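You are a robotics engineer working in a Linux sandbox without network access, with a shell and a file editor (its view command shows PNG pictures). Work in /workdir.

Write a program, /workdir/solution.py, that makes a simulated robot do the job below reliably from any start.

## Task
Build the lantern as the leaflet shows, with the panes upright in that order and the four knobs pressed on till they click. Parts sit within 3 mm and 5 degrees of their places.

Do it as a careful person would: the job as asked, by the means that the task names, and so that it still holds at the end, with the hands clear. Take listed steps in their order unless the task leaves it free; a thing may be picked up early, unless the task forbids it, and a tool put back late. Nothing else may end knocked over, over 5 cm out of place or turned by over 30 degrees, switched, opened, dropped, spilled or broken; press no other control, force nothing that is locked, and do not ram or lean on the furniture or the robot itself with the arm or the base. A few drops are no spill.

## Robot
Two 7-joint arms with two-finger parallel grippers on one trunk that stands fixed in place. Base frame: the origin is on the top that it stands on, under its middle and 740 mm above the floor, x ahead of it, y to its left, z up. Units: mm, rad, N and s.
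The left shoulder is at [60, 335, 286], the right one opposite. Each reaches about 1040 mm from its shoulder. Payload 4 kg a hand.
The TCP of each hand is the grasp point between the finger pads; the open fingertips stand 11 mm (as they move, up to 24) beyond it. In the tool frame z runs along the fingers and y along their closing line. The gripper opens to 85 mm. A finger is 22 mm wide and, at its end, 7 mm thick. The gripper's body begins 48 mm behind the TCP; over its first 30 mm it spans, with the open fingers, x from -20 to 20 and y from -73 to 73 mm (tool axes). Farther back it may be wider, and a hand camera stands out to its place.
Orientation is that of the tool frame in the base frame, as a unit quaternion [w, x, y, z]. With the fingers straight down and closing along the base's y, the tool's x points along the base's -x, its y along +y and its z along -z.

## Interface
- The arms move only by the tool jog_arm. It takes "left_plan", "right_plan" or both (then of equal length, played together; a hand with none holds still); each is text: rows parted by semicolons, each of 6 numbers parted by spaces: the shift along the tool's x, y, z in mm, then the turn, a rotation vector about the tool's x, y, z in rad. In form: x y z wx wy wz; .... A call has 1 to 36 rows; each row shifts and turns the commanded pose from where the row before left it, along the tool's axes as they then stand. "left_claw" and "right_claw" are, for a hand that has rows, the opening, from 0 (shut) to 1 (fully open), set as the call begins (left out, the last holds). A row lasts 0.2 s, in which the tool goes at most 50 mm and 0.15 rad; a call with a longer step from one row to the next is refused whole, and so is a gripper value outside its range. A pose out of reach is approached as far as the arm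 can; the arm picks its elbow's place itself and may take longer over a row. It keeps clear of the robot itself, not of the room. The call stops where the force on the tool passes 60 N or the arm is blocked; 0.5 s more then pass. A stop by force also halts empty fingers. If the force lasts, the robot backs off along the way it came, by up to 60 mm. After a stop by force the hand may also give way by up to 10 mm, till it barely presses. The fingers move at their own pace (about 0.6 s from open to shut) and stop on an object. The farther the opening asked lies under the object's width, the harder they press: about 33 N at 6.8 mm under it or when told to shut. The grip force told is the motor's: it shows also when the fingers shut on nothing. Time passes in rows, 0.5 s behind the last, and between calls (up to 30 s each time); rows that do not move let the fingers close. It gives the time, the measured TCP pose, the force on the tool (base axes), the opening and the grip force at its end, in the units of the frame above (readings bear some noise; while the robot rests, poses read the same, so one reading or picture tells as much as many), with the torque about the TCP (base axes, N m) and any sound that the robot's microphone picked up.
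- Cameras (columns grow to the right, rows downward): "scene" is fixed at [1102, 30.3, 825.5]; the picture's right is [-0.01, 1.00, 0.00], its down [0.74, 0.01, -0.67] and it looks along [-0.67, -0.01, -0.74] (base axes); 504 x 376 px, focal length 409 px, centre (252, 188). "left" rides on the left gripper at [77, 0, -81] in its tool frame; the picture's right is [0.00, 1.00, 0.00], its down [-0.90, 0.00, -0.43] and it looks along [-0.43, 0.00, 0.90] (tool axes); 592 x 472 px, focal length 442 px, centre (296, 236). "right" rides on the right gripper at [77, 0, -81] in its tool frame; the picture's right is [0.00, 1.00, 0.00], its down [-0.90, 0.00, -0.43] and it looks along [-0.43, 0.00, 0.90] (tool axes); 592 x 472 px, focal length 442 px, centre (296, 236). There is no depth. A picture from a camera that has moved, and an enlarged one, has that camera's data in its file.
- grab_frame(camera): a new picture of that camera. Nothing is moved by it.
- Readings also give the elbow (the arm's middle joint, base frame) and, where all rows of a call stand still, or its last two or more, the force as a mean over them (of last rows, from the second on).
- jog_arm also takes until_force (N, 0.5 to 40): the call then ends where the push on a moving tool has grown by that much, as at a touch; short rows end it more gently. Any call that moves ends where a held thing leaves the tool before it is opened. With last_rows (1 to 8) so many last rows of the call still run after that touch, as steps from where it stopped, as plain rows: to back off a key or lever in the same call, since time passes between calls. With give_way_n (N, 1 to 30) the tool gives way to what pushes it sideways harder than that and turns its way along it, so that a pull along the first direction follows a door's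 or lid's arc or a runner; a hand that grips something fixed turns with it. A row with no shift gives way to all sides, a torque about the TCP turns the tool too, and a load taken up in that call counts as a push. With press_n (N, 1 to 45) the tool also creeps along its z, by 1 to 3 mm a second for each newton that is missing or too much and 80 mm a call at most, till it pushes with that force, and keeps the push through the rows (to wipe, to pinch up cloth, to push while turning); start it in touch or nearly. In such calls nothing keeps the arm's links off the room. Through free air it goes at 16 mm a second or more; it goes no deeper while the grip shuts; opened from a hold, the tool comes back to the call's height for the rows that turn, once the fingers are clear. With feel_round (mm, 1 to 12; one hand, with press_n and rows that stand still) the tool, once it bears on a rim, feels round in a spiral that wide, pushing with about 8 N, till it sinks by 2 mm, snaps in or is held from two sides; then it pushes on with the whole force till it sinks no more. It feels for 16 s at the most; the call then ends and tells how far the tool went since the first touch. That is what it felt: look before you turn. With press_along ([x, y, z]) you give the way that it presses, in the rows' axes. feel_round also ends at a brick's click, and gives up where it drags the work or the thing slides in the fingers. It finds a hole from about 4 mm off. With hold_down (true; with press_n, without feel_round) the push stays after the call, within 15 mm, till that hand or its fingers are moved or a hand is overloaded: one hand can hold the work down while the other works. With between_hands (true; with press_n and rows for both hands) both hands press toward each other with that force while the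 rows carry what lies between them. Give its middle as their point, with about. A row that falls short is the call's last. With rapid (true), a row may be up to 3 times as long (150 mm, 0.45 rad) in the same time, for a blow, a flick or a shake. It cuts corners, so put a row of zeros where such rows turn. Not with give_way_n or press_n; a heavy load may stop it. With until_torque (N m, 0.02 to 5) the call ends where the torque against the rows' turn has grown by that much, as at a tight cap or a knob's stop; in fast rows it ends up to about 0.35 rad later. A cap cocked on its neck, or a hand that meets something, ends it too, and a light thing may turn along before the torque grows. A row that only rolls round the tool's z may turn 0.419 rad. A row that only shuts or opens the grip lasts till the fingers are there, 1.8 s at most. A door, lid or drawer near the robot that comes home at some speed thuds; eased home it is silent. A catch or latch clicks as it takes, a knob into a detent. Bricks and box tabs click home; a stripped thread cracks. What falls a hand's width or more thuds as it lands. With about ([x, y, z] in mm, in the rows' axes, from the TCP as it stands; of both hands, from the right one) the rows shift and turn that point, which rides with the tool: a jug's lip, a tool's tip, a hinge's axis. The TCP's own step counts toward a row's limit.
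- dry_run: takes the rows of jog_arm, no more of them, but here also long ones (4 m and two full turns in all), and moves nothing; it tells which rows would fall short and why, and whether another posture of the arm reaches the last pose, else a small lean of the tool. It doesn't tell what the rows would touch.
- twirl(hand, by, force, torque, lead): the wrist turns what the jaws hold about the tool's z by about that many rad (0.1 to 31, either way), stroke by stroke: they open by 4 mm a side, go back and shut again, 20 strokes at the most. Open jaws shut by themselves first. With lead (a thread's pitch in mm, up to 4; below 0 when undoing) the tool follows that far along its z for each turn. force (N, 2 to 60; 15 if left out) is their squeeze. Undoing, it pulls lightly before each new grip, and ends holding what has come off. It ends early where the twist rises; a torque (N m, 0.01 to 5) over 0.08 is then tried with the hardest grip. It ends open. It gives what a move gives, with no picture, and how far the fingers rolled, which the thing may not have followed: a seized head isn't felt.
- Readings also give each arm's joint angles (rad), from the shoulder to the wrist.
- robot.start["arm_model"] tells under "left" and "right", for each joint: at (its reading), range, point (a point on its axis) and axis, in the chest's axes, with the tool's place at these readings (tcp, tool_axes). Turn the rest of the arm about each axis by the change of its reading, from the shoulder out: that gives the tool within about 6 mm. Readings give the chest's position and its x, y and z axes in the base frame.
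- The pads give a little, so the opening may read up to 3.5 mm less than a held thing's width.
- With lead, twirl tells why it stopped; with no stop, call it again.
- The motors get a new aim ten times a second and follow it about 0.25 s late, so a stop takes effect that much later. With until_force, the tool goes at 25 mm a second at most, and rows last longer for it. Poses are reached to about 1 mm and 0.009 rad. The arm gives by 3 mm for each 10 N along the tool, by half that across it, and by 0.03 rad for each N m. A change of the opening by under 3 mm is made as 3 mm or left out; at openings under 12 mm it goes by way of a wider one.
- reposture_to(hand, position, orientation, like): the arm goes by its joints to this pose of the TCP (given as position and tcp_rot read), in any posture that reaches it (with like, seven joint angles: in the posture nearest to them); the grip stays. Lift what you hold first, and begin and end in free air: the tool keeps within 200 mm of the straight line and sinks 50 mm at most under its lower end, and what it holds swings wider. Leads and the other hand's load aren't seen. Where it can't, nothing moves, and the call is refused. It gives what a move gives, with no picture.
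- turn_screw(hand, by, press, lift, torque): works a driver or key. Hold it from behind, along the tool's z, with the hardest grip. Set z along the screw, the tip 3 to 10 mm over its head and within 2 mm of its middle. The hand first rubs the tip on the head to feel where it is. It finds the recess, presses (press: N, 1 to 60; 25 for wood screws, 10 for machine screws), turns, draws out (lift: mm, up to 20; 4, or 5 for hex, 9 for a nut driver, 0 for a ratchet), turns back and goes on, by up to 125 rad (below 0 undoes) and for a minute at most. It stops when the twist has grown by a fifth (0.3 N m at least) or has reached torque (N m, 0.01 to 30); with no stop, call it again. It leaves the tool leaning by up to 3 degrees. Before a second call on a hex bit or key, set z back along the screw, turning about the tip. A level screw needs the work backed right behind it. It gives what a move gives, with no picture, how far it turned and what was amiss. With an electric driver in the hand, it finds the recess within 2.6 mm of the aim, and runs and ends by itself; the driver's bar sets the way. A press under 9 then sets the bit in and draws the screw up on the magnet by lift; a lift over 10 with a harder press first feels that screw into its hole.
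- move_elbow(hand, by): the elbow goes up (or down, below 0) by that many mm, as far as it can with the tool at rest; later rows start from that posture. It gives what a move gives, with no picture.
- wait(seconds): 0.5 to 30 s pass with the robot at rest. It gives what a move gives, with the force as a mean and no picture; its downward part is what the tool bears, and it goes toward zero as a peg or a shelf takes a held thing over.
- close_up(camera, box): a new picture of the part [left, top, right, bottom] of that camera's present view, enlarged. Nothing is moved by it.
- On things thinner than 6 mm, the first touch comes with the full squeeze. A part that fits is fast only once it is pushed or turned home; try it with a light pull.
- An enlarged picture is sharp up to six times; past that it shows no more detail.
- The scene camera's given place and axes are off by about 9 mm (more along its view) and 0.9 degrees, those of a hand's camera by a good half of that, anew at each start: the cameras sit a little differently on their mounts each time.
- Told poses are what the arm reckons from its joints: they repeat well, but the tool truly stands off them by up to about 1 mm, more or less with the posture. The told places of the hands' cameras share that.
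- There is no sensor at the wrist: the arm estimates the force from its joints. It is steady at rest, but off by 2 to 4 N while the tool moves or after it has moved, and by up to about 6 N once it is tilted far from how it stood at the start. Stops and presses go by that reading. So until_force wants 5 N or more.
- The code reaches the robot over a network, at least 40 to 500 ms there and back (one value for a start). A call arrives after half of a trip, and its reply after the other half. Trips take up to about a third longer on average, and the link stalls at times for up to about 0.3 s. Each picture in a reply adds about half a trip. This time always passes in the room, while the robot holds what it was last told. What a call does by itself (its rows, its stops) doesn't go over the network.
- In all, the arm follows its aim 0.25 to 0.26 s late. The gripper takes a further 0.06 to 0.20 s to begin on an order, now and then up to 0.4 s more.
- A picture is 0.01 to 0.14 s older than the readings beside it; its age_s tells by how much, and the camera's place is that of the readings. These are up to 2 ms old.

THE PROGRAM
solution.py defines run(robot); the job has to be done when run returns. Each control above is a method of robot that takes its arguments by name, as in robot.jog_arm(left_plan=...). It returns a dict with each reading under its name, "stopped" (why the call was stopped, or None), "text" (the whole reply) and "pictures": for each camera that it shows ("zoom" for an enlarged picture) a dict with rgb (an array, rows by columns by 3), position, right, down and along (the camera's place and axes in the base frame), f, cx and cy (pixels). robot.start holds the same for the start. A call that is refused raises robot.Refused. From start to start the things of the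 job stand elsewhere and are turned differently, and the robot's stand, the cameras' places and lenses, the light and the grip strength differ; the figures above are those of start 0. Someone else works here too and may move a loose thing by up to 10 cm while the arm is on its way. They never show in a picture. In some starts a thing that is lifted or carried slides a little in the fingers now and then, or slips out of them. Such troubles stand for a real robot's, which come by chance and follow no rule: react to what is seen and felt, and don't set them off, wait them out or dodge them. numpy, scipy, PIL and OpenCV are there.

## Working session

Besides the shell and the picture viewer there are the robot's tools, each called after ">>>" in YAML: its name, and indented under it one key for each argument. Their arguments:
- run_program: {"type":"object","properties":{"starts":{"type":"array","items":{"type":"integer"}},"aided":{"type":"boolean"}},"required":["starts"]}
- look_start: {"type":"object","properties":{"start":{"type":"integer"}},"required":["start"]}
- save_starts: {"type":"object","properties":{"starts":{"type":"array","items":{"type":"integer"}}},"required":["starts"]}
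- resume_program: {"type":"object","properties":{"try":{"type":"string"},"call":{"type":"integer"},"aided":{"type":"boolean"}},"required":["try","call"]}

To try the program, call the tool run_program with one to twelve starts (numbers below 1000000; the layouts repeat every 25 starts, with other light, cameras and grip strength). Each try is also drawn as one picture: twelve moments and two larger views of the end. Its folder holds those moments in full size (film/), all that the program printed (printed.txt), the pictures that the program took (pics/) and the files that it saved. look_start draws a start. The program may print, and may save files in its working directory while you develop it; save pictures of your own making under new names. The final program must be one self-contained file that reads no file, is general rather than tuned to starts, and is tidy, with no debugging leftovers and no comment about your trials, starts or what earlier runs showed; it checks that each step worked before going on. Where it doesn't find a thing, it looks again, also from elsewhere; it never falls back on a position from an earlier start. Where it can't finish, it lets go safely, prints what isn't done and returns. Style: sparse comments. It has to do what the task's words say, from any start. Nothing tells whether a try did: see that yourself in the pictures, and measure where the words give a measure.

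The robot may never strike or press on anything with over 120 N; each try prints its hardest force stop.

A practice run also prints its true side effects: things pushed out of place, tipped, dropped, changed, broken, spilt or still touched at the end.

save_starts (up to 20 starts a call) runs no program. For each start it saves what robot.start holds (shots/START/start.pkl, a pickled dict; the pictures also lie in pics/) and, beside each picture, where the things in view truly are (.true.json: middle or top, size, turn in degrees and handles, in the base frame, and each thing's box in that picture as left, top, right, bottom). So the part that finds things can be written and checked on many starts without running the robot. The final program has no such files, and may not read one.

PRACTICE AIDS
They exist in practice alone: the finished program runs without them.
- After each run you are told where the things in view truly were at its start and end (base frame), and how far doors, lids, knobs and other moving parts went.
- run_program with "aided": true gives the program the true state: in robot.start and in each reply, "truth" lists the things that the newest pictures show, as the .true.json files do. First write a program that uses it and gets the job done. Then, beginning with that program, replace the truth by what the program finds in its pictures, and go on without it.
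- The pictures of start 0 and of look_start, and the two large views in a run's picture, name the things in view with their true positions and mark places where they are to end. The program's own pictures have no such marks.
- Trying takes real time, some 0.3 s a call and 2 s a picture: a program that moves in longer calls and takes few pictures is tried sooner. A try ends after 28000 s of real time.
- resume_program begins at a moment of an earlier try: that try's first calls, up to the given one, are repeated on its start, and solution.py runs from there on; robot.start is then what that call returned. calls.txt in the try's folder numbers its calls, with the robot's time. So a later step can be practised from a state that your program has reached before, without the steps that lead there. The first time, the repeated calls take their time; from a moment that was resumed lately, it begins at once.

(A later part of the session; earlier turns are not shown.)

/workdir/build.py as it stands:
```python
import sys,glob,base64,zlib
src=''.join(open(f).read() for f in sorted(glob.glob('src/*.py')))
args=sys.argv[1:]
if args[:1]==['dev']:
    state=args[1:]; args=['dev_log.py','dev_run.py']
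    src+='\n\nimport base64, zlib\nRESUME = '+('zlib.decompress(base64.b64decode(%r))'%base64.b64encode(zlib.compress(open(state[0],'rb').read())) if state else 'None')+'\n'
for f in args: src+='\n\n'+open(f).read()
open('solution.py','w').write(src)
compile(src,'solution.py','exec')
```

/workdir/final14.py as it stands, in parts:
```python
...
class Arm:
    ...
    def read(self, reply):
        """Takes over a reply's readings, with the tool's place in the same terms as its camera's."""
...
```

```bash
cd /workdir && cat src/d_arm.py
```

```text
# ---------------------------------------------------------------- the arms

HAND_DOWN = np.diag([1.0, -1.0, -1.0])
LENS = Pose((77, 0, -81.25), turn((-0.349, -0.349, 1.5426)))
FULL_OPEN, STANDOFF = 85.0, 50.0
UPPER_ARM, FOREARM, WRIST, NEAREST, FARTHEST = 421.0, 314.0, 310.0, 250.0, 725.0
PALM = [rod(46, -330, -72), box((40, -16, -122), (102, 16, -72)), box((30, -48, -170), (72, 48, -140))]


def fingertip(width):
    """How far the fingertips stand beyond the TCP at this opening."""
    return min(24.0, np.sqrt(57 ** 2 - (width / 2 - 5) ** 2) - 32)


def linkage(width):
    """The joints of one finger as (y, z): inner and outer pivot, elbow, outer and inner end."""
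    link = np.array([width / 2 - 5, np.sqrt(57 ** 2 - (width / 2 - 5) ** 2)])
    inner, outer = np.array([12.7, -77]), np.array([30.6, -83.5])
    return inner, outer, outer + 31.8 * heading(bearing(link) - 56 * DEG)[:2], outer + link + (0, 0.1), inner + link


@lru_cache
def finger_points(width):
    tip = fingertip(width)
    pads = [(x, y, tip - z) for x in np.linspace(-11, 11, 7) for y in (0, 3.5, 7) for z in (0, 4, 9, 16, 24, 34)]
    backs = [(x, 14, tip - z) for x in (-7, 0, 7) for z in (10, 17, 25, 34)]
    side = np.array(pads + backs) + (0, width / 2, 0)
    return np.vstack([side, side * (1, -1, 1)])


@lru_cache
def hand_balls(width):
    """The hand behind its fingertips, as rows of a centre and a radius."""
    inner, outer, elbow, knuckle, root = linkage(width)
    heel = np.array([width / 2 + 8, fingertip(width) - 40])
    links = ((inner, root, 12), (outer, elbow, 6), (elbow, knuckle, 6), (knuckle, heel, 6))
    side = [(s * x, *p, 8) for a, b, x in links for p in np.linspace(a, b, 6) for s in (-1, 1)]
    side += [(0, 16, -80, 22), (0, 6, -110, 40), (-46, 8, -108, 22), (-46, 8, -128, 22), (54, 32, -155, 22), (54, 11, -155, 22)]
    middle = [(82, 0, -93, 26), (55, 0, -110, 16)] + [(0, 0, z, 54) for z in range(-150, -320, -32)]
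    return np.vstack([side, np.array(side) * (1, -1, 1, 1), middle])


def finger_solids(width):
    tip, half = fingertip(width), width / 2
    parts = (((-12, half - 0.7, tip - 39), (12, half + 8, tip + 1)), ((-9, half, tip - 45), (9, half + 17, tip)),
             ((-21, half - 1, -80), (21, half + 38, tip - 35)))
    return [box(np.multiply(a, (1, s, 1)), np.multiply(b, (1, s, 1))) for a, b in parts for s in (-1, 1)]


def dots(points, radius=0.0):
    return np.c_[points, np.full(len(points), radius)]


def gaps(points, solids, within=80.0):
    """How far each point is from the table and the solids; exact up to within."""
    out = points[:, 2].copy()
    low, high = points.min(0, initial=1e4), points.max(0, initial=-1e4)
    squares = np.einsum('ij,ij->i', points, points)
    for solid in solids:
        centre, reach = solid.pose.p, norm(solid.half) + within
        if norm(centre - centre.clip(low, high)) < reach:
            near = np.flatnonzero(squares - points @ (2 * centre) < reach ** 2 - centre @ centre)
            out[near] = np.minimum(out[near], solid.distance(points[near]))
    return out


def clearance(balls, poses, solids):
    """The least gap between the solids and the balls (rows of a centre and a radius) in each pose."""
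    points = poses @ balls[:, :3]
    return (gaps(points.reshape(-1, 3), solids, balls[:, 3].max() + 30).reshape(points.shape[:-1]) - balls[:, 3]).min(-1)


def lean_cost(height):
    """What it costs to point the tool so that its z has this vertical part."""
    lean = np.arccos(np.clip(-height, -1, 1)) / DEG
    return np.where(lean < 66, (lean / 35) ** 2 + (np.maximum(lean - 46, 0) / 8) ** 2, np.inf)


class Chain:
    """One arm's kinematics."""

    def __init__(self, model, chest):
        self.zero, self.limits = np.array(model['at']), np.array(model['range']).T
        self.points = chest @ model['point']
        self.axes = unit(np.array(model['axis']) @ chest.R.T)
        self.tool = chest @ Pose(model['tcp'], np.array(model['tool_axes']).T)
        self.sense = np.sign(self.axes[0, 2])
        self.foot = flat(self.points[0])
        self.shoulder = self.foot + Z * self.points[1, 2]

    def forward(self, q):
        R, p = np.eye(3), np.zeros(3)
        points, axes = np.empty((7, 3)), np.empty((7, 3))
        for k, angle in enumerate(q - self.zero):
            points[k], axes[k] = R @ self.points[k] + p, R @ self.axes[k]
            R = turn(axes[k] * angle) @ R
            p = points[k] - R @ self.points[k]
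        return Pose(p, R) @ self.tool, points, axes

    def solve(self, q, goal):
        """The nearest joint angles that reach the goal, or None."""
        low, high = self.limits[0] + 0.03, self.limits[1] - 0.03
        for _ in range(25):
            tool, points, axes = self.forward(q)
            miss = np.r_[(goal.p - tool.p) / 300, rotvec(goal.R @ tool.R.T)]
            if norm(miss) < 0.002:
                return q
            slopes = np.r_[np.cross(axes, tool.p - points).T / 300, axes.T]
            for _ in range(2):
                step = slopes.T @ np.linalg.solve(slopes @ slopes.T + 1e-4 * np.eye(6), miss)
                slopes = slopes * ~(((q <= low) & (step < 0)) | ((q >= high) & (step > 0)))
            q = np.clip(q + step * min(1, 0.3 / max(abs(step).max(), 1e-9)), low, high)
        return None

    def polar(self, pose):
        """The wrist's distance and bearing from the arm's foot; the tool's height, lean (two parts) and spin."""
        out = pose.p - WRIST * pose.z - self.foot
        R = turn(-Z * bearing(out)) @ pose.R
        lean = swing(-Z, R[:, 2])
        return np.r_[norm(out[:2]), bearing(out), pose.p[2], rotvec(lean)[:2], bearing(lean.T @ R[:, 0])]

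    def from_polar(self, c):
        R = turn(Z * c[1]) @ turn((c[3], c[4], 0)) @ turn(Z * c[5]) @ HAND_DOWN
        return Pose(self.foot + c[0] * heading(c[1]) + WRIST * flat(R[:, 2]) + Z * c[2], R)

    def raised(self, c, height, inward=0.0, aside=0.0):
        """The polar pose at another height, drawn in at least as far as the arm's reach demands."""
        rise = height + WRIST * np.cos(norm(c[3:5])) - self.shoulder[2]
        reach = np.sqrt(max((FARTHEST - 15) ** 2 - rise ** 2, NEAREST ** 2))
        return np.r_[min(c[0] - inward, reach), c[1] + aside / c[0], height, c[3:]]

    def sketch(self, tools):
        """With the elbow up: the wrist's distance from the shoulder, its bend and rough joint angles."""
        wrist = tools.p - WRIST * tools.z - self.shoulder
        stretch, out = norm(wrist, axis=-1), unit(flat(wrist))
        d = np.clip(stretch, NEAREST, FARTHEST)
        elbow = np.arccos((d * d - UPPER_ARM ** 2 - FOREARM ** 2) / (2 * UPPER_ARM * FOREARM))
        shoulder = np.arccos(wrist[..., 2] / stretch) - np.arcsin(FOREARM * np.sin(elbow) / d)
        ahead, up = (tools.z * out).sum(-1), tools.z[..., 2]
        bend = np.arccos(np.clip(ahead * np.sin(shoulder + elbow) + up * np.cos(shoulder + elbow), -1, 1))
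        spin = wrap(bearing(tools.x * (1 - tools.z[..., 2:]) + tools.z * tools.x[..., 2:]) - bearing(out))
        pitch = wrap(np.arctan2(ahead, up) - shoulder - elbow)
        return stretch, bend, np.stack([self.sense * bearing(out), shoulder, 0 * d, elbow, 0 * d, pitch, self.sense * spin], -1)

    def effort(self, tools):
        """What it costs the arm to take each pose; infinite where it can't."""
        stretch, bend, q = self.sketch(tools)
        strains = (stretch - 685) / 15, (290 - stretch) / 20, (bend - 1.6) * 8, -q[..., 5] * 2, (abs(q[..., 0]) - 1.6) * 4
        cost = lean_cost(tools.z[..., 2]) + (q[..., 6] / 2.4) ** 2 + (tools.y[..., 2] / 0.4) ** 2 + np.maximum(strains, 0).sum(0)
        before_pole = q[..., 0] * self.sense * np.sign(self.foot[1]) > -1.55
        return np.where((stretch > NEAREST) & (stretch < FARTHEST) & (bend < 1.95) & before_pole, cost, np.inf)

    def reaches(self, tool, solids):
        q = self.posture(tool) if self.effort(tool) < np.inf else None
        return q is not None and self.leeway(q, solids) > 0

    def posture(self, tool):
        """Joint angles with the elbow up that reach the pose with some room to spare, or None."""
        stretch, _, rough = self.sketch(tool)
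        q = self.solve(rough.clip(*self.limits), tool) if NEAREST < stretch < FARTHEST else None
        return q if q is not None and abs(q - rough).max() < 1.3 else None

    def balls(self, q, sway=0.0):
        """The links as balls, which are larger by sway at the elbow."""
        joints = np.c_[self.forward(q)[1][[2, 3, 5]], 52 + sway * np.array([0.5, 1, 0])]
        return np.vstack([np.linspace(joints[0], joints[1], 5), np.linspace(joints[1], joints[2], 7)])

    def leeway(self, q, solids):
        return clearance(self.balls(q, 70), Pose(), solids) - 12


class Arm:
    def __init__(self, robot, name):
        start = robot.start
        self.robot, self.name, self.camera = robot, name, Camera(robot, name)
        self.chain = Chain(start['arm_model'][name], Pose(start['chest position'], np.array(start['chest axes']).T))
        self.offsets, self.bias = [], np.zeros(3)
        self.load = self.grip = None  # the thing held, and its pose in the tool's frame
        self.dropped = None
        self.calibrated = False
        self.clicks = 0  # catches heard to take, less those heard to let go
        self.drifts = [np.zeros(3)]  # how far the tool lately stood off its aim
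        self.read(start)
        self.reconcile(self.camera.sight)
        self.aim = self.tool

    def read(self, reply):
        """Takes over a reply's readings, with the tool's place in the same terms as its camera's."""
        w, x, y, z = reply[self.name + '_tcp_rot']
        self.reply = reply
        self.told = np.array(reply[self.name + '_position'])
        self.place(Pose(self.told + self.bias, Rotation.from_quat([x, y, z, w]).as_matrix()))
        self.width, self.squeeze = reply[self.name + '_width'], reply[self.name + '_finger_force']
        self.joints = np.array(reply[self.name + '_joint angles'])
        heard = ' '.join(text for text in reply.get('text', '').splitlines() if text.startswith('heard'))
        self.clicks += heard.count('snap') + heard.count('click') - heard.count('pop')

    def reconcile(self, view):
        """Places the tool by its camera. Their told places differ by a shift in the base frame and one in the tool's."""
        tool = view.told @ LENS.inv()
        self.offsets.append(np.c_[np.eye(3), tool.R, tool.p - self.told])
        rows = np.vstack(self.offsets + [np.eye(6, 7) * (0.3, 0.3, 0.7, 0.1, 0.1, 0.1, 0)])
        shift = np.linalg.lstsq(rows[:, :6], rows[:, 6], rcond=None)[0][3:]
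        self.bias = np.median(np.array(self.offsets[-9:]) @ np.r_[0, 0, 0, -shift, 1], axis=0)
        self.place(tool.shifted(-tool.R @ shift))

    def place(self, tool):
        self.tool = tool
        if self.load:
            self.load.pose = tool @ self.grip

    def plan_text(self, poses):
        steps = [a.inv() @ b for a, b in zip([self.aim] + poses, poses)]
        return '; '.join(' '.join(f'{v:.6f}' for v in np.r_[s.p, Rotation.from_matrix(s.R).as_rotvec()]) for s in steps)

    def jog(self, poses, width=None, **options):
        """Sends the tool through the poses, one a row. Gives why it was stopped, or None."""
        start, stopped = self.aim, None
        if width is not None:
            options[self.name + '_claw'] = float(np.clip(width / FULL_OPEN, 0, 1))
        while poses and not stopped:
            rows, poses = poses[:36], poses[36:]
            self.read(self.robot.jog_arm(**{self.name + '_plan': self.plan_text(rows)}, **options))
            stopped = self.reply['stopped']
            self.aim = min([self.aim] + rows, key=lambda row: apart(row, self.tool)) if stopped else rows[-1]
        if 'the measured one' in str(stopped):
            self.aim = self.tool
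        self.track(start, stopped or 'press_n' in options)
        if self.load and (self.width < 1.2 or 'left the tool' in str(stopped)):
            raise self.loss()
        return stopped

    def loss(self):
        self.dropped, self.load = self.load, None
        return Trouble(f'the {self.dropped.shape.name} slipped out of the fingers')

    def track(self, start, forced):
        """Keeps the reckoned aim in step with the robot's own."""
        moved_far = norm(start.p - self.aim.p) > 45 or twist_between(start, self.aim) > 0.02
        if forced or moved_far or norm(self.tool.p - self.aim.p) > 3:
            share = 1 if twist_between(self.aim, self.tool) > 0.025 else 0 if forced else 0.25
            self.aim = Pose(self.tool.p, self.aim.toward(self.tool, share).R)
            self.drifts = []
        self.drifts.append(self.tool.p - self.aim.p)

    def aiming(self, goal):
        """The aim that brings the tool to a goal close by."""
        return Pose(goal.p - np.mean(self.drifts[-4:], axis=0), goal.R @ self.tool.R.T @ self.aim.R)

    def hold(self, thing, grip):
        self.load, self.grip = thing, grip
        self.place(self.tool)

    def release(self, width):
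        self.load = None
        self.set_width(width)

    def way(self, goal, step, start=None):
        start = start or self.aim
        count = int(max(norm(goal.p - start.p) / step, norm(rotvec(goal.R @ start.R.T)) / min(0.14, step / 100))) + 1
        return [start.toward(goal, (k + 1) / count) for k in range(count)]

    def glide(self, goal, step=15.0, rest=1, **options):
        return self.jog(self.way(goal, step) + [goal] * rest, **options)

    def retreat(self, *ways):
        """Moves a little along the first of the ways that is in reach. Tells whether nothing hindered that."""
        goal = next((goal for goal in (self.aim.shifted(30 * way) for way in ways) if self.allows([goal])), None)
        return goal is not None and not self.glide(goal, 5, until_force=20)

    def push_down(self, force, path=None, **options):
        self.jog(path or [self.aim] * 6, press_n=force, press_along=(-Z @ self.tool.R).tolist(), **options)

    def set_width(self, width):
        return self.jog([self.aim] * 4, width)

    def close_on(self, width, gently):
        """Shuts the fingers on a thing this wide; gently, they go only as far under its width as a steady hold needs."""
        for target in width - np.array([1.4, 1.6, 1.9, 2.3, 2.8, 3.5, 4.2]) if gently else (0,):
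            if gently:
                self.set_width(width + 5)
            if not self.set_width(target) and self.squeeze > 1.5:
                break

    def allows(self, poses):
        poses = [poses[k] for k in np.unique(np.linspace(len(poses) - 1, 0, min(len(poses), 36)).astype(int))]
        try:
            return 'fall short' not in self.robot.dry_run(**{self.name + '_plan': self.plan_text(poses)})['text']
        except self.robot.Refused:
            return False

    def bulk(self, width=None):
        width = self.width if width is None else width
        parts = [hand_balls(width), dots(finger_points(width)[::5], 3)]
        if self.load:
            parts.append(dots(self.grip @ np.vstack([self.load.shape.corners, self.load.shape.inside[:60]]), 1))
        return np.vstack(parts)

    def routes(self, goal):
        """Ways to the goal that swing round the arm's foot: the direct one, arches of growing height, then detours."""
        a, b = self.chain.polar(self.aim), self.chain.polar(goal)
        wound = self.chain.sense * self.joints[6]
        a[5] = wound + wrap(a[5] - wound)
        ends = [np.r_[b[:5], spin] for spin in b[5] + np.array([0, -2, 2]) * np.pi if abs(spin) < 3.9]
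        ends.sort(key=lambda end: abs(end[5] - a[5]) + 2 * abs(end[5]))
        top = max(a[2], b[2])
        arches = [[(share, top + lift), (1 - share, top + lift)] for lift in (0, 30, 60, 100, 150, 210) for share in (0, 0.2)]
        detours = rng.uniform([(0, a[2], -50, -80), (0.2, top, -50, 0), (1, b[2], -50, -80)],
                              [(0, a[2] + 250, 50, 80), (0.8, 520, 250, 0), (1, b[2] + 250, 50, 80)], (30, 3, 4))
        for end, bends in itertools.chain(itertools.product(ends, [[]] + arches), itertools.product(ends, detours)):
            stops = [a] + [self.chain.raised(a + share * (end - a), *where) for share, *where in bends] + [end]
            path = []
            for c, d in zip(stops, stops[1:]):
                change = d - c
                length = norm(change[:3] * (1, max(c[0], d[0]), 1))
                angle = np.hypot(change[1] + change[5], norm(change[3:5]))
                for s in np.linspace(c, d, int(max(length / 32, angle / 0.13)) + 2)[1:]:
                    path += self.way(self.chain.from_polar(s), 45, path[-1] if path else None)
            yield path

    def follows(self, path, solids):
        q = self.joints
        least = min(0, self.chain.leeway(q, solids) - 10)
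        for pose in path:
            q = self.chain.solve(q, pose)
            if q is None or self.chain.leeway(q, solids) < least:
                return False
        return True

    def travel(self, goal, solids, width=None, margin=25.0):
        """Goes to the goal by a way that keeps clear of the solids."""
        bulk = self.bulk() if width is None else np.vstack([self.bulk(), self.bulk(width)])
        ends = clearance(bulk, stack([self.aim, goal]), solids)
        refusals = 0
        for path in self.routes(goal):
            dense = [a.toward(b, s) for a, b in zip([self.aim] + path, path) for s in (0.5, 1)]
            away = np.array([[norm(pose.p - end.p) for end in (self.aim, goal)] for pose in dense])
            needed = np.minimum(margin, (ends - 1.5 + 0.12 * np.maximum(away - 30, 0)).min(1))
            if refusals < 4 and (clearance(bulk, stack(dense), solids) > needed).all() and self.follows(path, solids):
                if self.allows(path):
                    eased = [dense[0]] + path[:-1] + [dense[-2], goal, goal]
                    stopped = self.jog(eased, width)
                    if stopped or apart(self.tool, goal) > 12:
                        raise Trouble(f'the {self.name} arm did not arrive ({stopped})')
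                    return True
                refusals += 1
        return False

    def reposture(self, goal):
        x, y, z, w = Rotation.from_matrix(goal.R).as_quat()
        self.read(self.robot.reposture_to(hand=self.name, position=goal.p.tolist(), orientation=[w, x, y, z],
                                          like=self.chain.posture(goal).tolist()))
        self.aim = self.tool

    def solids(self, tool=None):
        """The arm as it stands, or as it would stand with its tool there."""
        joints = self.chain.posture(tool) if tool else self.joints
        links = [ball(radius, centre) for *centre, radius in self.chain.balls(joints)]
        return [s.at(tool or self.tool) for s in finger_solids(self.width) + PALM] + links

    def sight(self, tool):
        """The view that the camera would have with the tool there; it holds no fresh picture."""
        self.camera.sight.told = tool @ LENS
        return self.camera.sight

    def look(self, points=None, border=12.0):
        self.sight(self.tool)
        view = self.camera.shoot(points, border)
        self.reconcile(view)
        view.blockers = [s.at(self.tool).grown(0 if self.calibrated else 6) for s in finger_solids(self.width)]
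        return view
```

```bash
cd /workdir && rm -rf src_bak14 && cp -r src src_bak14 && python3 build.py && cp solution.py final14.py && wc -l solution.py && python3 -c "import ast;ast.parse(open('solution.py').read())" && grep -n -i "open(\|pickle\|note(\|truth\|debug\|RESUME" solution.py; grep -n "print(" solution.py; python3 -m pyflakes solution.py 2>&1 | head
```

```text
2126 solution.py
2119:        print('The lantern is built.')
2122:        print(f'Not done: {mishap}. Still to be mounted: {", ".join(left) or "nothing"}.')
2126:        print(f'The arm was not parked: {trouble}.')
python3.13: No module named pyflakes
```

>>> run_program:
  starts: [218,219,220,221,222,223,224,225,226,227,228,229]

```text
start 218: the program ran to its end; ended at 893 s after 559 calls; force stops 0; side effects: none; picture: runs/042_start218/film.png
truly, at the start (base frame, mm): lantern base middle [529.0, -217.0, 10.0], turned -16.0 degrees; battery tealight middle [347.0, -304.0, 34.0], turned -14.0 degrees; lantern post middle [172.0, -135.0, 69.0], turned 0.0 degrees; lantern post middle [224.0, -135.0, 69.0], turned 0.0 degrees; lantern post middle [276.0, -135.0, 69.0], turned 0.0 degrees; lantern post middle [328.0, -135.0, 69.0], turned 0.0 degrees; blossom pane middle [681.0, -169.0, 59.0], turned -5.0 degrees; sun pane middle [672.0, -285.0, 59.0], turned -5.0 degrees; leaf pane middle [686.0, -111.0, 59.0], turned -5.0 degrees; snowflake pane middle [677.0, -227.0, 59.0], turned -5.0 degrees; lantern frame middle [822.0, -285.0, 14.0], turned 33.0 degrees; lantern knob middle [242.0, -198.0, 27.0], turned 43.0 degrees; lantern knob middle [231.0, -308.0, 27.0], turned -103.0 degrees; lantern leaflet middle [480.0, 45.0, 133.0], turned 2.0 degrees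; lantern pane board middle [754.0, -203.0, 13.0], turned -5.0 degrees
truly, at the end (base frame, mm): lantern base middle [531.0, -217.0, 10.0], turned -16.0 degrees; lantern post middle [582.0, -188.0, 73.0], turned 164.0 degrees; lantern post middle [502.0, -165.0, 73.0], turned -106.0 degrees; lantern post middle [559.0, -269.0, 73.0], turned 74.0 degrees; lantern post middle [479.0, -246.0, 73.0], turned -16.0 degrees; blossom pane middle [519.0, -258.0, 70.0], turned -16.0 degrees; sun pane middle [571.0, -229.0, 70.0], turned 74.0 degrees; leaf pane middle [542.0, -177.0, 70.0], turned -16.0 degrees; snowflake pane middle [490.0, -205.0, 70.0], turned 74.0 degrees; lantern frame middle [530.0, -217.0, 125.0], turned -16.0 degrees; lantern knob middle [559.0, -269.0, 141.0], turned 11.0 degrees; lantern knob middle [582.0, -188.0, 141.0], turned 23.0 degrees; lantern knob middle [479.0, -246.0, 141.0], turned -99.0 degrees; lantern knob middle [502.0, -165.0, 141.0], turned -86.0 degrees
The lantern is built.

start 219: the program ran to its end; ended at 951 s after 553 calls; force stops 0; side effects: none; picture: runs/042_start219/film.png
truly, at the start (base frame, mm): lantern base middle [533.0, -196.0, 10.0], turned -34.0 degrees; battery tealight middle [428.0, -215.0, 24.0], turned 7.0 degrees; lantern post middle [222.0, -135.0, 69.0], turned 0.0 degrees; lantern post middle [274.0, -135.0, 69.0], turned 0.0 degrees; lantern post middle [326.0, -135.0, 69.0], turned 0.0 degrees; lantern post middle [378.0, -135.0, 69.0], turned 0.0 degrees; blossom pane middle [751.0, -171.0, 59.0], turned 1.0 degrees; sun pane middle [753.0, -287.0, 59.0], turned 1.0 degrees; leaf pane middle [750.0, -114.0, 59.0], turned 1.0 degrees; snowflake pane middle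 [752.0, -229.0, 59.0], turned 1.0 degrees; lantern frame middle [895.0, -180.0, 14.0], turned -128.0 degrees; lantern knob middle [255.0, -264.0, 27.0], turned 121.0 degrees; lantern knob middle [291.0, -316.0, 27.0], turned 20.0 degrees; lantern knob middle [210.0, -178.0, 27.0], turned -132.0 degrees; lantern leaflet middle [546.0, 50.0, 133.0], turned -1.0 degrees; lantern post board middle [300.0, -210.0, 8.0], turned 0.0 degrees
truly, at the end (base frame, mm): lantern base middle [533.0, -195.0, 10.0], turned -35.0 degrees; lantern post middle [522.0, -136.0, 73.0], turned -125.0 degrees; lantern post middle [591.0, -184.0, 73.0], turned 145.0 degrees; lantern post middle [475.0, -206.0, 73.0], turned -35.0 degrees; lantern post middle [544.0, -254.0, 73.0], turned 55.0 degrees; blossom pane middle [498.0, -171.0, 70.0], turned 55.0 degrees; sun pane middle [509.0, -230.0, 70.0], turned -34.0 degrees; leaf pane middle [568.0, -219.0, 70.0], turned 56.0 degrees; snowflake pane middle [557.0, -161.0, 70.0], turned -35.0 degrees; lantern frame middle [533.0, -195.0, 125.0], turned -125.0 degrees; lantern knob middle [544.0, -253.0, 141.0], turned 106.0 degrees; lantern knob middle [475.0, -206.0, 141.0], turned 34.0 degrees; lantern knob middle [591.0, -184.0, 141.0], turned -161.0 degrees; lantern knob middle [522.0, -136.0, 141.0], turned -151.0 degrees
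The lantern is built.

start 220: the program ran to its end; ended at 1052 s after 624 calls; force stops 0; side effects: none; picture: runs/042_start220/film.png
truly, at the start (base frame, mm): lantern base middle [472.0, -206.0, 10.0], turned -4.0 degrees; battery tealight middle [380.0, -205.0, 24.0], turned 136.0 degrees; lantern post middle [177.0, -128.0, 69.0], turned -3.0 degrees; lantern post middle [229.0, -131.0, 69.0], turned -3.0 degrees; lantern post middle [281.0, -134.0, 69.0], turned -3.0 degrees; lantern post middle [333.0, -137.0, 69.0], turned -3.0 degrees; blossom pane middle [683.0, -164.0, 59.0], turned -5.0 degrees; sun pane middle [673.0, -280.0, 59.0], turned -5.0 degrees; leaf pane middle [689.0, -106.0, 59.0], turned -5.0 degrees; snowflake pane middle [678.0, -222.0, 59.0], turned -5.0 degrees; lantern frame middle [801.0, -190.0, 14.0], turned 9.0 degrees; lantern knob middle [165.0, -40.0, 11.0], turned -154.0 degrees; lantern knob middle [96.0, -216.0, 11.0], turned -39.0 degrees; lantern knob middle [270.0, -261.0, 27.0], turned -155.0 degrees; lantern knob middle [253.0, -213.0, 27.0], turned 169.0 degrees; lantern leaflet middle [477.0, 50.0, 133.0], turned 0.0 degrees
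truly, at the end (base frame, mm): lantern base middle [464.0, -282.0, 10.0], turned -22.0 degrees; battery tealight middle [464.0, -282.0, 33.0], turned 150.0 degrees; lantern post middle [519.0, -259.0, 73.0], turned 159.0 degrees; lantern post middle [441.0, -227.0, 73.0], turned -112.0 degrees; lantern post middle [488.0, -337.0, 73.0], turned 68.0 degrees; lantern post middle [409.0, -306.0, 73.0], turned -22.0 degrees; blossom pane middle [449.0, -321.0, 70.0], turned -22.0 degrees; sun pane middle [503.0, -298.0, 70.0], turned 68.0 degrees; leaf pane middle [480.0, -243.0, 70.0], turned -22.0 degrees; snowflake pane middle [425.0, -266.0, 70.0], turned 68.0 degrees; lantern frame middle [464.0, -282.0, 125.0], turned -22.0 degrees; lantern knob middle [519.0, -258.0, 141.0], turned 144.0 degrees; lantern knob middle [409.0, -306.0, 141.0], turned -114.0 degrees; lantern knob middle [441.0, -227.0, 141.0], turned -156.0 degrees; lantern knob middle [488.0, -337.0, 141.0], turned 139.0 degrees
The lantern is built.

start 221: the program ran to its end; ended at 936 s after 586 calls; force stops 0; side effects: none; picture: runs/042_start221/film.png
truly, at the start (base frame, mm): lantern base middle [407.0, 101.0, 10.0], turned 39.0 degrees; battery tealight middle [317.0, -101.0, 34.0], turned -109.0 degrees; lantern post middle [146.0, -115.0, 69.0], turned 45.0 degrees; lantern post middle [183.0, -79.0, 69.0], turned 45.0 degrees; lantern post middle [220.0, -42.0, 69.0], turned 45.0 degrees; lantern post middle [257.0, -5.0, 69.0], turned 45.0 degrees; blossom pane middle [542.0, 208.0, 59.0], turned 37.0 degrees; sun pane middle [612.0, 115.0, 59.0], turned 37.0 degrees; leaf pane middle [508.0, 254.0, 59.0], turned 37.0 degrees; snowflake pane middle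 [577.0, 161.0, 59.0], turned 37.0 degrees; lantern frame middle [754.0, 238.0, 14.0], turned 112.0 degrees; lantern knob middle [260.0, -127.0, 27.0], turned 26.0 degrees; lantern knob middle [278.0, -275.0, 11.0], turned 164.0 degrees; lantern knob middle [278.0, -183.0, 27.0], turned 3.0 degrees; lantern knob middle [325.0, -250.0, 11.0], turned -165.0 degrees; lantern pane board middle [619.0, 230.0, 13.0], turned 37.0 degrees
truly, at the end (base frame, mm): lantern base middle [407.0, 102.0, 10.0], turned 40.0 degrees; lantern post middle [412.0, 161.0, 73.0], turned -140.0 degrees; lantern post middle [348.0, 107.0, 73.0], turned -50.0 degrees; lantern post middle [466.0, 96.0, 73.0], turned 131.0 degrees; lantern post middle [402.0, 42.0, 73.0], turned 40.0 degrees; blossom pane middle [434.0, 70.0, 70.0], turned 40.0 degrees; sun pane middle [439.0, 128.0, 70.0], turned 130.0 degrees; leaf pane middle [380.0, 134.0, 70.0], turned 40.0 degrees; snowflake pane middle [375.0, 75.0, 70.0], turned 130.0 degrees; lantern frame middle [407.0, 102.0, 125.0], turned 40.0 degrees; lantern knob middle [348.0, 107.0, 141.0], turned 111.0 degrees; lantern knob middle [412.0, 161.0, 141.0], turned -155.0 degrees; lantern knob middle [402.0, 42.0, 141.0], turned 16.0 degrees; lantern knob middle [466.0, 96.0, 141.0], turned -103.0 degrees
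The lantern is built.

start 222: the program ran to its end; ended at 954 s after 579 calls; force stops 0; side effects: none; picture: runs/042_start222/film.png
truly, at the start (base frame, mm): lantern base middle [534.0, -175.0, 10.0], turned -12.0 degrees; battery tealight middle [395.0, -179.0, 18.0], turned 92.0 degrees; lantern post middle [175.0, -117.0, 69.0], turned -1.0 degrees; lantern post middle [227.0, -118.0, 69.0], turned -1.0 degrees; lantern post middle [279.0, -119.0, 69.0], turned -1.0 degrees; lantern post middle [331.0, -119.0, 69.0], turned -1.0 degrees; blossom pane middle [706.0, -174.0, 59.0], turned -1.0 degrees; sun pane middle [705.0, -290.0, 59.0], turned -1.0 degrees; leaf pane middle [707.0, -116.0, 59.0], turned -1.0 degrees; snowflake pane middle [706.0, -232.0, 59.0], turned -1.0 degrees; lantern frame middle [841.0, -151.0, 14.0], turned 1.0 degrees; lantern knob middle [148.0, -162.0, 27.0], turned -149.0 degrees; lantern knob middle [198.0, -193.0, 27.0], turned 170.0 degrees; lantern knob middle [236.0, -349.0, 11.0], turned -60.0 degrees; lantern knob middle [59.0, -239.0, 9.0], turned -102.0 degrees; lantern leaflet middle [500.0, 50.0, 133.0], turned 0.0 degrees
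truly, at the end (base frame, mm): lantern base middle [535.0, -175.0, 10.0], turned -11.0 degrees; battery tealight middle [535.0, -174.0, 33.0], turned 177.0 degrees; lantern post middle [584.0, -142.0, 73.0], turned 169.0 degrees; lantern post middle [502.0, -126.0, 73.0], turned -101.0 degrees; lantern post middle [568.0, -224.0, 73.0], turned 79.0 degrees; lantern post middle [486.0, -208.0, 73.0], turned -11.0 degrees; blossom pane middle [527.0, -216.0, 70.0], turned -11.0 degrees; sun pane middle [576.0, -183.0, 70.0], turned 79.0 degrees; leaf pane middle [543.0, -133.0, 70.0], turned -11.0 degrees; snowflake pane middle [494.0, -167.0, 70.0], turned 79.0 degrees; lantern frame middle [535.0, -175.0, 125.0], turned -11.0 degrees; lantern knob middle [486.0, -208.0, 141.0], turned 165.0 degrees; lantern knob middle [585.0, -142.0, 141.0], turned 149.0 degrees; lantern knob middle [502.0, -126.0, 141.0], turned -22.0 degrees; lantern knob middle [568.0, -224.0, 141.0], turned -46.0 degrees
The lantern is built.

start 223: the program ran to its end; ended at 1253 s after 591 calls; force stops 0; side effects: none; picture: runs/042_start223/film.png
truly, at the start (base frame, mm): lantern base middle [420.0, -32.0, 10.0], turned 43.0 degrees; battery tealight middle [317.0, -154.0, 34.0], turned -103.0 degrees; lantern post middle [142.0, -171.0, 69.0], turned 44.0 degrees; lantern post middle [179.0, -134.0, 69.0], turned 44.0 degrees; lantern post middle [216.0, -98.0, 69.0], turned 44.0 degrees; lantern post middle [253.0, -62.0, 69.0], turned 44.0 degrees; blossom pane middle [539.0, 137.0, 59.0], turned 38.0 degrees; sun pane middle [611.0, 46.0, 59.0], turned 38.0 degrees; leaf pane middle [503.0, 182.0, 59.0], turned 38.0 degrees; snowflake pane middle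 [575.0, 91.0, 59.0], turned 38.0 degrees; lantern frame middle [732.0, 169.0, 14.0], turned -108.0 degrees; lantern knob middle [152.0, -337.0, 9.0], turned -41.0 degrees; lantern knob middle [284.0, -280.0, 27.0], turned -1.0 degrees; lantern knob middle [344.0, -301.0, 11.0], turned 14.0 degrees; lantern leaflet middle [249.0, 162.0, 133.0], turned 45.0 degrees; lantern post board middle [250.0, -170.0, 8.0], turned 44.0 degrees
truly, at the end (base frame, mm): lantern base middle [420.0, -30.0, 10.0], turned 43.0 degrees; lantern post middle [422.0, 29.0, 73.0], turned -137.0 degrees; lantern post middle [479.0, -33.0, 73.0], turned 133.0 degrees; lantern post middle [361.0, -28.0, 73.0], turned -47.0 degrees; lantern post middle [418.0, -90.0, 73.0], turned 43.0 degrees; blossom pane middle [392.0, 1.0, 70.0], turned 43.0 degrees; sun pane middle [389.0, -59.0, 70.0], turned -47.0 degrees; leaf pane middle [448.0, -61.0, 70.0], turned -137.0 degrees; snowflake pane middle [451.0, -2.0, 70.0], turned -47.0 degrees; lantern frame middle [420.0, -30.0, 125.0], turned -137.0 degrees; lantern knob middle [361.0, -28.0, 141.0], turned -143.0 degrees; lantern knob middle [422.0, 29.0, 141.0], turned 29.0 degrees; lantern knob middle [418.0, -90.0, 141.0], turned 44.0 degrees; lantern knob middle [479.0, -33.0, 141.0], turned 59.0 degrees
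The lantern is built.

start 224: the program ran to its end; ended at 1048 s after 587 calls; force stops 0; side effects: none; picture: runs/042_start224/film.png
truly, at the start (base frame, mm): lantern base middle [485.0, -166.0, 10.0], turned 7.0 degrees; battery tealight middle [343.0, -306.0, 34.0], turned 13.0 degrees; lantern post middle [172.0, -135.0, 69.0], turned 0.0 degrees; lantern post middle [224.0, -135.0, 69.0], turned 0.0 degrees; lantern post middle [276.0, -135.0, 69.0], turned 0.0 degrees; lantern post middle [328.0, -135.0, 69.0], turned 0.0 degrees; blossom pane middle [701.0, -185.0, 59.0], turned 8.0 degrees; sun pane middle [717.0, -300.0, 59.0], turned 8.0 degrees; leaf pane middle [692.0, -128.0, 59.0], turned 8.0 degrees; snowflake pane middle [709.0, -242.0, 59.0], turned 8.0 degrees; lantern frame middle [866.0, -177.0, 14.0], turned -73.0 degrees; lantern knob middle [81.0, -204.0, 11.0], turned -31.0 degrees; lantern knob middle [163.0, -266.0, 27.0], turned -22.0 degrees; lantern knob middle [257.0, -341.0, 11.0], turned -158.0 degrees; lantern knob middle [178.0, -388.0, 9.0], turned -26.0 degrees; lantern leaflet middle [500.0, 50.0, 133.0], turned 0.0 degrees
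truly, at the end (base frame, mm): lantern base middle [484.0, -166.0, 10.0], turned 7.0 degrees; lantern post middle [521.0, -119.0, 73.0], turned -173.0 degrees; lantern post middle [438.0, -129.0, 73.0], turned -83.0 degrees; lantern post middle [531.0, -203.0, 73.0], turned 97.0 degrees; lantern post middle [448.0, -213.0, 73.0], turned 7.0 degrees; blossom pane middle [489.0, -208.0, 70.0], turned 7.0 degrees; sun pane middle [526.0, -161.0, 70.0], turned 97.0 degrees; leaf pane middle [479.0, -124.0, 70.0], turned 7.0 degrees; snowflake pane middle [442.0, -171.0, 70.0], turned 97.0 degrees; lantern frame middle [485.0, -166.0, 125.0], turned -83.0 degrees; lantern knob middle [531.0, -203.0, 141.0], turned -135.0 degrees; lantern knob middle [521.0, -119.0, 141.0], turned 24.0 degrees; lantern knob middle [447.0, -213.0, 141.0], turned 139.0 degrees; lantern knob middle [438.0, -129.0, 141.0], turned 60.0 degrees
The lantern is built.

start 225: the program ran to its end; ended at 1017 s after 553 calls; force stops 0; side effects: none; picture: runs/042_start225/film.png
truly, at the start (base frame, mm): lantern base middle [420.0, 23.0, 10.0], turned 78.0 degrees; battery tealight middle [311.0, -202.0, 34.0], turned 131.0 degrees; lantern post middle [146.0, -186.0, 69.0], turned 45.0 degrees; lantern post middle [183.0, -149.0, 69.0], turned 45.0 degrees; lantern post middle [220.0, -112.0, 69.0], turned 45.0 degrees; lantern post middle [257.0, -76.0, 69.0], turned 45.0 degrees; blossom pane middle [537.0, 165.0, 59.0], turned 37.0 degrees; sun pane middle [607.0, 72.0, 59.0], turned 37.0 degrees; leaf pane middle [502.0, 211.0, 59.0], turned 37.0 degrees; snowflake pane middle [572.0, 119.0, 59.0], turned 37.0 degrees; lantern frame middle [730.0, 216.0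, 14.0], turned 124.0 degrees; lantern knob middle [321.0, -307.0, 11.0], turned -20.0 degrees; lantern knob middle [237.0, -189.0, 27.0], turned -164.0 degrees; lantern knob middle [280.0, -349.0, 9.0], turned 47.0 degrees; lantern pane board middle [614.0, 188.0, 13.0], turned 37.0 degrees; lantern leaflet middle [248.0, 177.0, 133.0], turned 45.0 degrees
truly, at the end (base frame, mm): lantern base middle [419.0, 23.0, 10.0], turned 78.0 degrees; lantern post middle [387.0, 73.0, 73.0], turned -102.0 degrees; lantern post middle [470.0, 55.0, 73.0], turned 168.0 degrees; lantern post middle [370.0, -9.0, 73.0], turned -12.0 degrees; lantern post middle [452.0, -27.0, 73.0], turned 78.0 degrees; blossom pane middle [378.0, 32.0, 70.0], turned 77.0 degrees; sun pane middle [411.0, -18.0, 70.0], turned -12.0 degrees; leaf pane middle [461.0, 14.0, 70.0], turned 78.0 degrees; snowflake pane middle [428.0, 64.0, 70.0], turned -12.0 degrees; lantern frame middle [420.0, 23.0, 125.0], turned 78.0 degrees; lantern knob middle [387.0, 73.0, 141.0], turned 67.0 degrees; lantern knob middle [470.0, 55.0, 141.0], turned -158.0 degrees; lantern knob middle [370.0, -9.0, 141.0], turned 155.0 degrees; lantern knob middle [452.0, -27.0, 141.0], turned 140.0 degrees
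The lantern is built.

start 226: the program ran to its end; ended at 936 s after 563 calls; force stops 0; side effects: none; picture: runs/042_start226/film.png
truly, at the start (base frame, mm): lantern base middle [458.0, -179.0, 10.0], turned 12.0 degrees; battery tealight middle [313.0, -233.0, 34.0], turned 106.0 degrees; lantern post middle [172.0, -135.0, 69.0], turned 0.0 degrees; lantern post middle [224.0, -135.0, 69.0], turned 0.0 degrees; lantern post middle [276.0, -135.0, 69.0], turned 0.0 degrees; lantern post middle [328.0, -135.0, 69.0], turned 0.0 degrees; blossom pane middle [701.0, -181.0, 59.0], turned -5.0 degrees; sun pane middle [691.0, -297.0, 59.0], turned -5.0 degrees; leaf pane middle [707.0, -124.0, 59.0], turned -5.0 degrees; snowflake pane middle [696.0, -239.0, 59.0], turned -5.0 degrees; lantern frame middle [851.0, -214.0, 14.0], turned 81.0 degrees; lantern knob middle [213.0, -354.0, 11.0], turned -135.0 degrees; lantern knob middle [141.0, -252.0, 27.0], turned -143.0 degrees; lantern knob middle [259.0, -266.0, 27.0], turned -160.0 degrees; lantern leaflet middle [467.0, 53.0, 133.0], turned -3.0 degrees; lantern post board middle [250.0, -210.0, 8.0], turned 0.0 degrees
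truly, at the end (base frame, mm): lantern base middle [459.0, -178.0, 10.0], turned 10.0 degrees; battery tealight middle [458.0, -177.0, 33.0], turned 101.0 degrees; lantern post middle [492.0, -128.0, 73.0], turned -169.0 degrees; lantern post middle [410.0, -144.0, 73.0], turned -79.0 degrees; lantern post middle [507.0, -211.0, 73.0], turned 100.0 degrees; lantern post middle [425.0, -227.0, 73.0], turned 11.0 degrees; blossom pane middle [466.0, -219.0, 70.0], turned 10.0 degrees; sun pane middle [500.0, -170.0, 70.0], turned 100.0 degrees; leaf pane middle [451.0, -136.0, 70.0], turned 10.0 degrees; snowflake pane middle [417.0, -185.0, 70.0], turned 100.0 degrees; lantern frame middle [458.0, -178.0, 125.0], turned 100.0 degrees; lantern knob middle [410.0, -144.0, 141.0], turned 172.0 degrees; lantern knob middle [507.0, -211.0, 141.0], turned -97.0 degrees; lantern knob middle [493.0, -128.0, 141.0], turned 150.0 degrees; lantern knob middle [424.0, -227.0, 141.0], turned -159.0 degrees
The lantern is built.

start 227: the program ran to its end; ended at 1298 s after 651 calls; force stops 0; side effects: none; picture: runs/042_start227/film.png
truly, at the start (base frame, mm): lantern base middle [485.0, -158.0, 10.0], turned 27.0 degrees; battery tealight middle [343.0, -237.0, 34.0], turned -92.0 degrees; lantern post middle [172.0, -135.0, 69.0], turned 0.0 degrees; lantern post middle [224.0, -135.0, 69.0], turned 0.0 degrees; lantern post middle [276.0, -135.0, 69.0], turned 0.0 degrees; lantern post middle [328.0, -135.0, 69.0], turned 0.0 degrees; blossom pane middle [666.0, -180.0, 59.0], turned 3.0 degrees; sun pane middle [672.0, -296.0, 59.0], turned 3.0 degrees; leaf pane middle [664.0, -122.0, 59.0], turned 3.0 degrees; snowflake pane middle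 [669.0, -238.0, 59.0], turned 3.0 degrees; lantern frame middle [854.0, -296.0, 13.0], turned 74.0 degrees; lantern knob middle [136.0, -340.0, 9.0], turned 130.0 degrees; lantern knob middle [173.0, -52.0, 11.0], turned -107.0 degrees; lantern knob middle [180.0, -199.0, 27.0], turned -159.0 degrees; lantern knob middle [224.0, -358.0, 11.0], turned 165.0 degrees; lantern leaflet middle [533.0, 41.0, 133.0], turned 0.0 degrees
truly, at the end (base frame, mm): lantern base middle [486.0, -158.0, 10.0], turned 27.0 degrees; lantern post middle [504.0, -101.0, 73.0], turned -153.0 degrees; lantern post middle [543.0, -176.0, 73.0], turned 117.0 degrees; lantern post middle [429.0, -139.0, 73.0], turned -63.0 degrees; lantern post middle [468.0, -214.0, 73.0], turned 27.0 degrees; blossom pane middle [467.0, -120.0, 70.0], turned 27.0 degrees; sun pane middle [449.0, -177.0, 70.0], turned -63.0 degrees; leaf pane middle [505.0, -195.0, 70.0], turned 27.0 degrees; snowflake pane middle [524.0, -138.0, 70.0], turned -63.0 degrees; lantern frame middle [486.0, -158.0, 125.0], turned 117.0 degrees; lantern knob middle [429.0, -140.0, 141.0], turned -11.0 degrees; lantern knob middle [504.0, -101.0, 141.0], turned -150.0 degrees; lantern knob middle [468.0, -214.0, 141.0], turned 173.0 degrees; lantern knob middle [543.0, -176.0, 141.0], turned -168.0 degrees
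The lantern is built.

start 228: the program ran to its end; ended at 1062 s after 562 calls; force stops 0; side effects: none; picture: runs/042_start228/film.png
truly, at the start (base frame, mm): lantern base middle [391.0, 67.0, 10.0], turned 25.0 degrees; battery tealight middle [313.0, -43.0, 34.0], turned -25.0 degrees; lantern post middle [146.0, -115.0, 69.0], turned 45.0 degrees; lantern post middle [183.0, -79.0, 69.0], turned 45.0 degrees; lantern post middle [220.0, -42.0, 69.0], turned 45.0 degrees; lantern post middle [257.0, -5.0, 69.0], turned 45.0 degrees; blossom pane middle [562.0, 213.0, 59.0], turned 54.0 degrees; sun pane middle [656.0, 144.0, 59.0], turned 54.0 degrees; leaf pane middle [516.0, 247.0, 59.0], turned 54.0 degrees; snowflake pane middle [609.0, 179.0, 59.0], turned 54.0 degrees; lantern frame middle [741.0, 243.0, 14.0], turned 35.0 degrees; lantern knob middle [221.0, -210.0, 27.0], turned -47.0 degrees; lantern knob middle [253.0, -102.0, 27.0], turned 28.0 degrees; lantern knob middle [105.0, -215.0, 9.0], turned -60.0 degrees; lantern knob middle [346.0, -190.0, 27.0], turned -56.0 degrees; lantern leaflet middle [299.0, 303.0, 133.0], turned 48.0 degrees
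truly, at the end (base frame, mm): lantern base middle [393.0, 68.0, 10.0], turned 25.0 degrees; lantern post middle [413.0, 124.0, 73.0], turned -155.0 degrees; lantern post middle [337.0, 89.0, 73.0], turned -66.0 degrees; lantern post middle [449.0, 48.0, 73.0], turned 115.0 degrees; lantern post middle [372.0, 12.0, 73.0], turned 25.0 degrees; blossom pane middle [411.0, 30.0, 70.0], turned 25.0 degrees; sun pane middle [431.0, 86.0, 70.0], turned 115.0 degrees; leaf pane middle [375.0, 106.0, 70.0], turned 25.0 degrees; snowflake pane middle [354.0, 51.0, 70.0], turned 115.0 degrees; lantern frame middle [393.0, 69.0, 125.0], turned -65.0 degrees; lantern knob middle [372.0, 12.0, 141.0], turned -40.0 degrees; lantern knob middle [337.0, 89.0, 141.0], turned 38.0 degrees; lantern knob middle [413.0, 124.0, 141.0], turned -89.0 degrees; lantern knob middle [449.0, 48.0, 141.0], turned -33.0 degrees; lantern leaflet middle [299.0, 303.0, 133.0], turned 48.0 degrees
The lantern is built.

start 229: the program ran to its end; ended at 2210 s after 1181 calls; force stops 6, the hardest at 81 N; side effects: lantern light on the floor; lantern post0 on the floor; lantern pane0 on the floor; lantern pane3 on the floor; picture: runs/042_start229/film.png
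truly, at the start (base frame, mm): lantern base middle [460.0, -156.0, 10.0], turned -7.0 degrees; battery tealight middle [328.0, -223.0, 34.0], turned -142.0 degrees; lantern post middle [172.0, -135.0, 69.0], turned 0.0 degrees; lantern post middle [224.0, -135.0, 69.0], turned 0.0 degrees; lantern post middle [276.0, -135.0, 69.0], turned 0.0 degrees; lantern post middle [328.0, -135.0, 69.0], turned 0.0 degrees; blossom pane middle [689.0, -186.0, 59.0], turned 10.0 degrees; sun pane middle [708.0, -301.0, 59.0], turned 10.0 degrees; leaf pane middle [680.0, -129.0, 59.0], turned 10.0 degrees; snowflake pane middle [699.0, -244.0, 59.0], turned 10.0 degrees; lantern frame middle [905.0, -196.0, 12.0], turned -32.0 degrees; lantern knob middle [173.0, -174.0, 27.0], turned 123.0 degrees; lantern knob middle [226.0, -182.0, 27.0], turned -38.0 degrees; lantern knob middle [265.0, -342.0, 11.0], turned 48.0 degrees; lantern knob middle [224.0, -308.0, 27.0], turned 20.0 degrees; lantern leaflet middle [500.0, 50.0, 133.0], turned 0.0 degrees
truly, at the end (base frame, mm): lantern base middle [418.0, -382.0, 10.0], turned -42.0 degrees; battery tealight middle [-205.0, -384.0, -722.0], turned -28.0 degrees; lantern post middle [344.0, -349.0, 20.0], turned -132.0 degrees; lantern post middle [321.0, -369.0, 99.0], turned -44.0 degrees; lantern post middle [383.0, -422.0, 90.0], turned 1.0 degrees; blossom pane middle [198.0, -361.0, -738.0], turned 148.0 degrees; sun pane middle [526.0, -385.0, 14.0], turned 112.0 degrees; leaf pane middle [315.0, -379.0, 54.0], turned 36.0 degrees; lantern frame middle [400.0, -348.0, 73.0], turned 44.0 degrees; lantern knob middle [397.0, -83.0, 9.0], turned -166.0 degrees; lantern knob middle [459.0, -307.0, 9.0], turned 44.0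 degrees; lantern knob middle [428.0, -379.0, 118.0], turned 157.0 degrees; lantern knob middle [396.0, -299.0, 9.0], turned 133.0 degrees
Not done: the knob does not sit in its place. Still to be mounted: knob.
```

View /workdir/runs/042_start229/film.png

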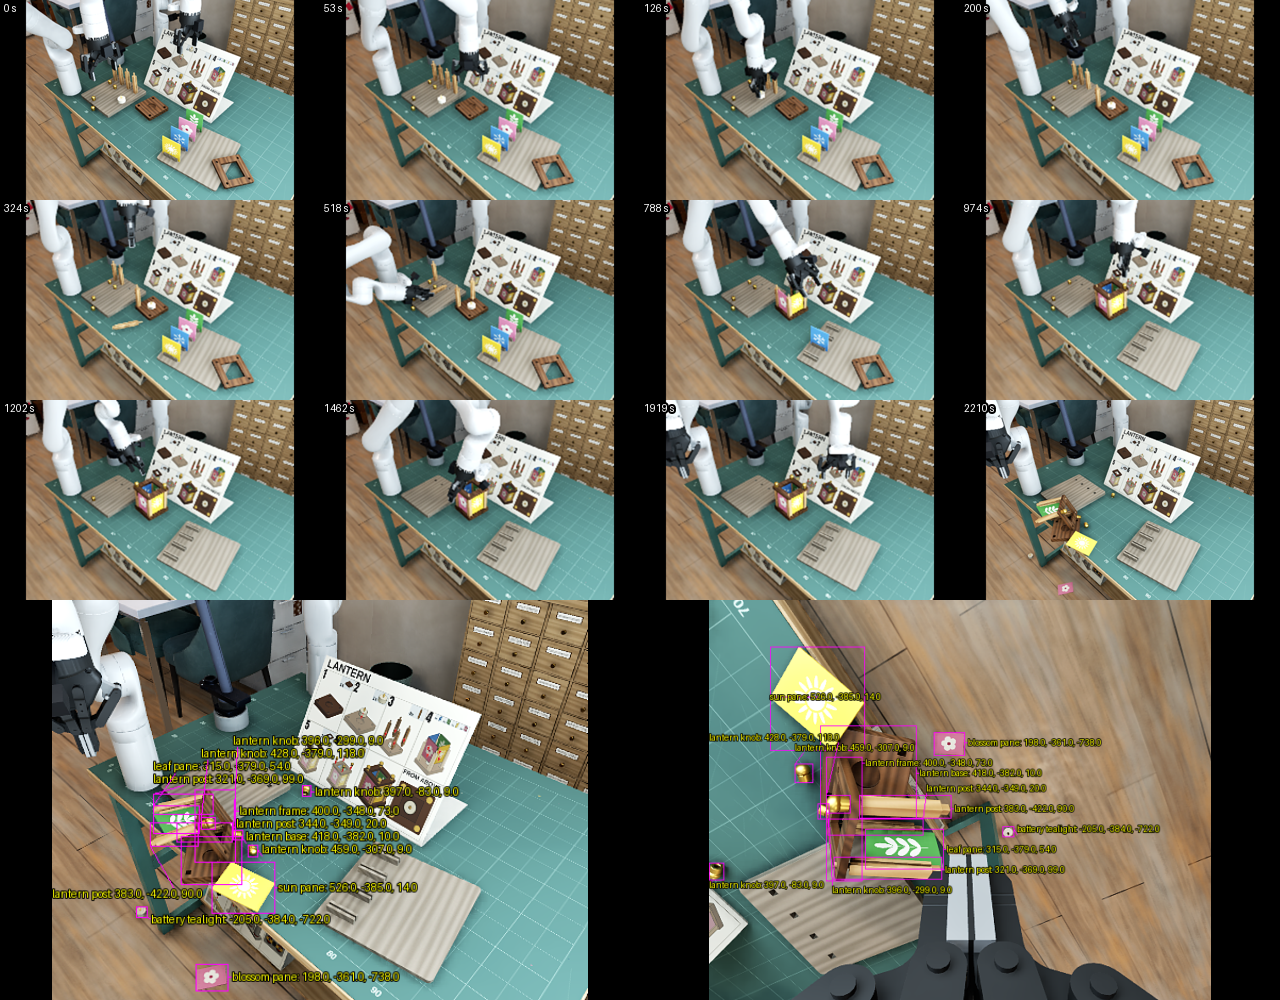

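```bash
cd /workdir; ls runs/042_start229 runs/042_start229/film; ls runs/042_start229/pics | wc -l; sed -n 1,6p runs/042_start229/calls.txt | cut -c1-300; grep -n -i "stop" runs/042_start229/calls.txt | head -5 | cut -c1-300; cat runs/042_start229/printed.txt
```

```text
runs/042_start229:
calls.txt
film
film.png
pics
printed.txt
solution.py

runs/042_start229/film:
00_0s.png
01_53s.png
02_126s.png
03_200s.png
04_324s.png
05_518s.png
06_788s.png
07_974s.png
08_1202s.png
09_1462s.png
10_1919s.png
11_2210s.png
670
1 0.2 s dry_run
2 2.4 s jog_arm
3 3.6 s jog_arm
4 3.8 s dry_run
5 6.0 s jog_arm
6 7.0 s jog_arm
Not done: the knob does not sit in its place. Still to be mounted: knob.
```

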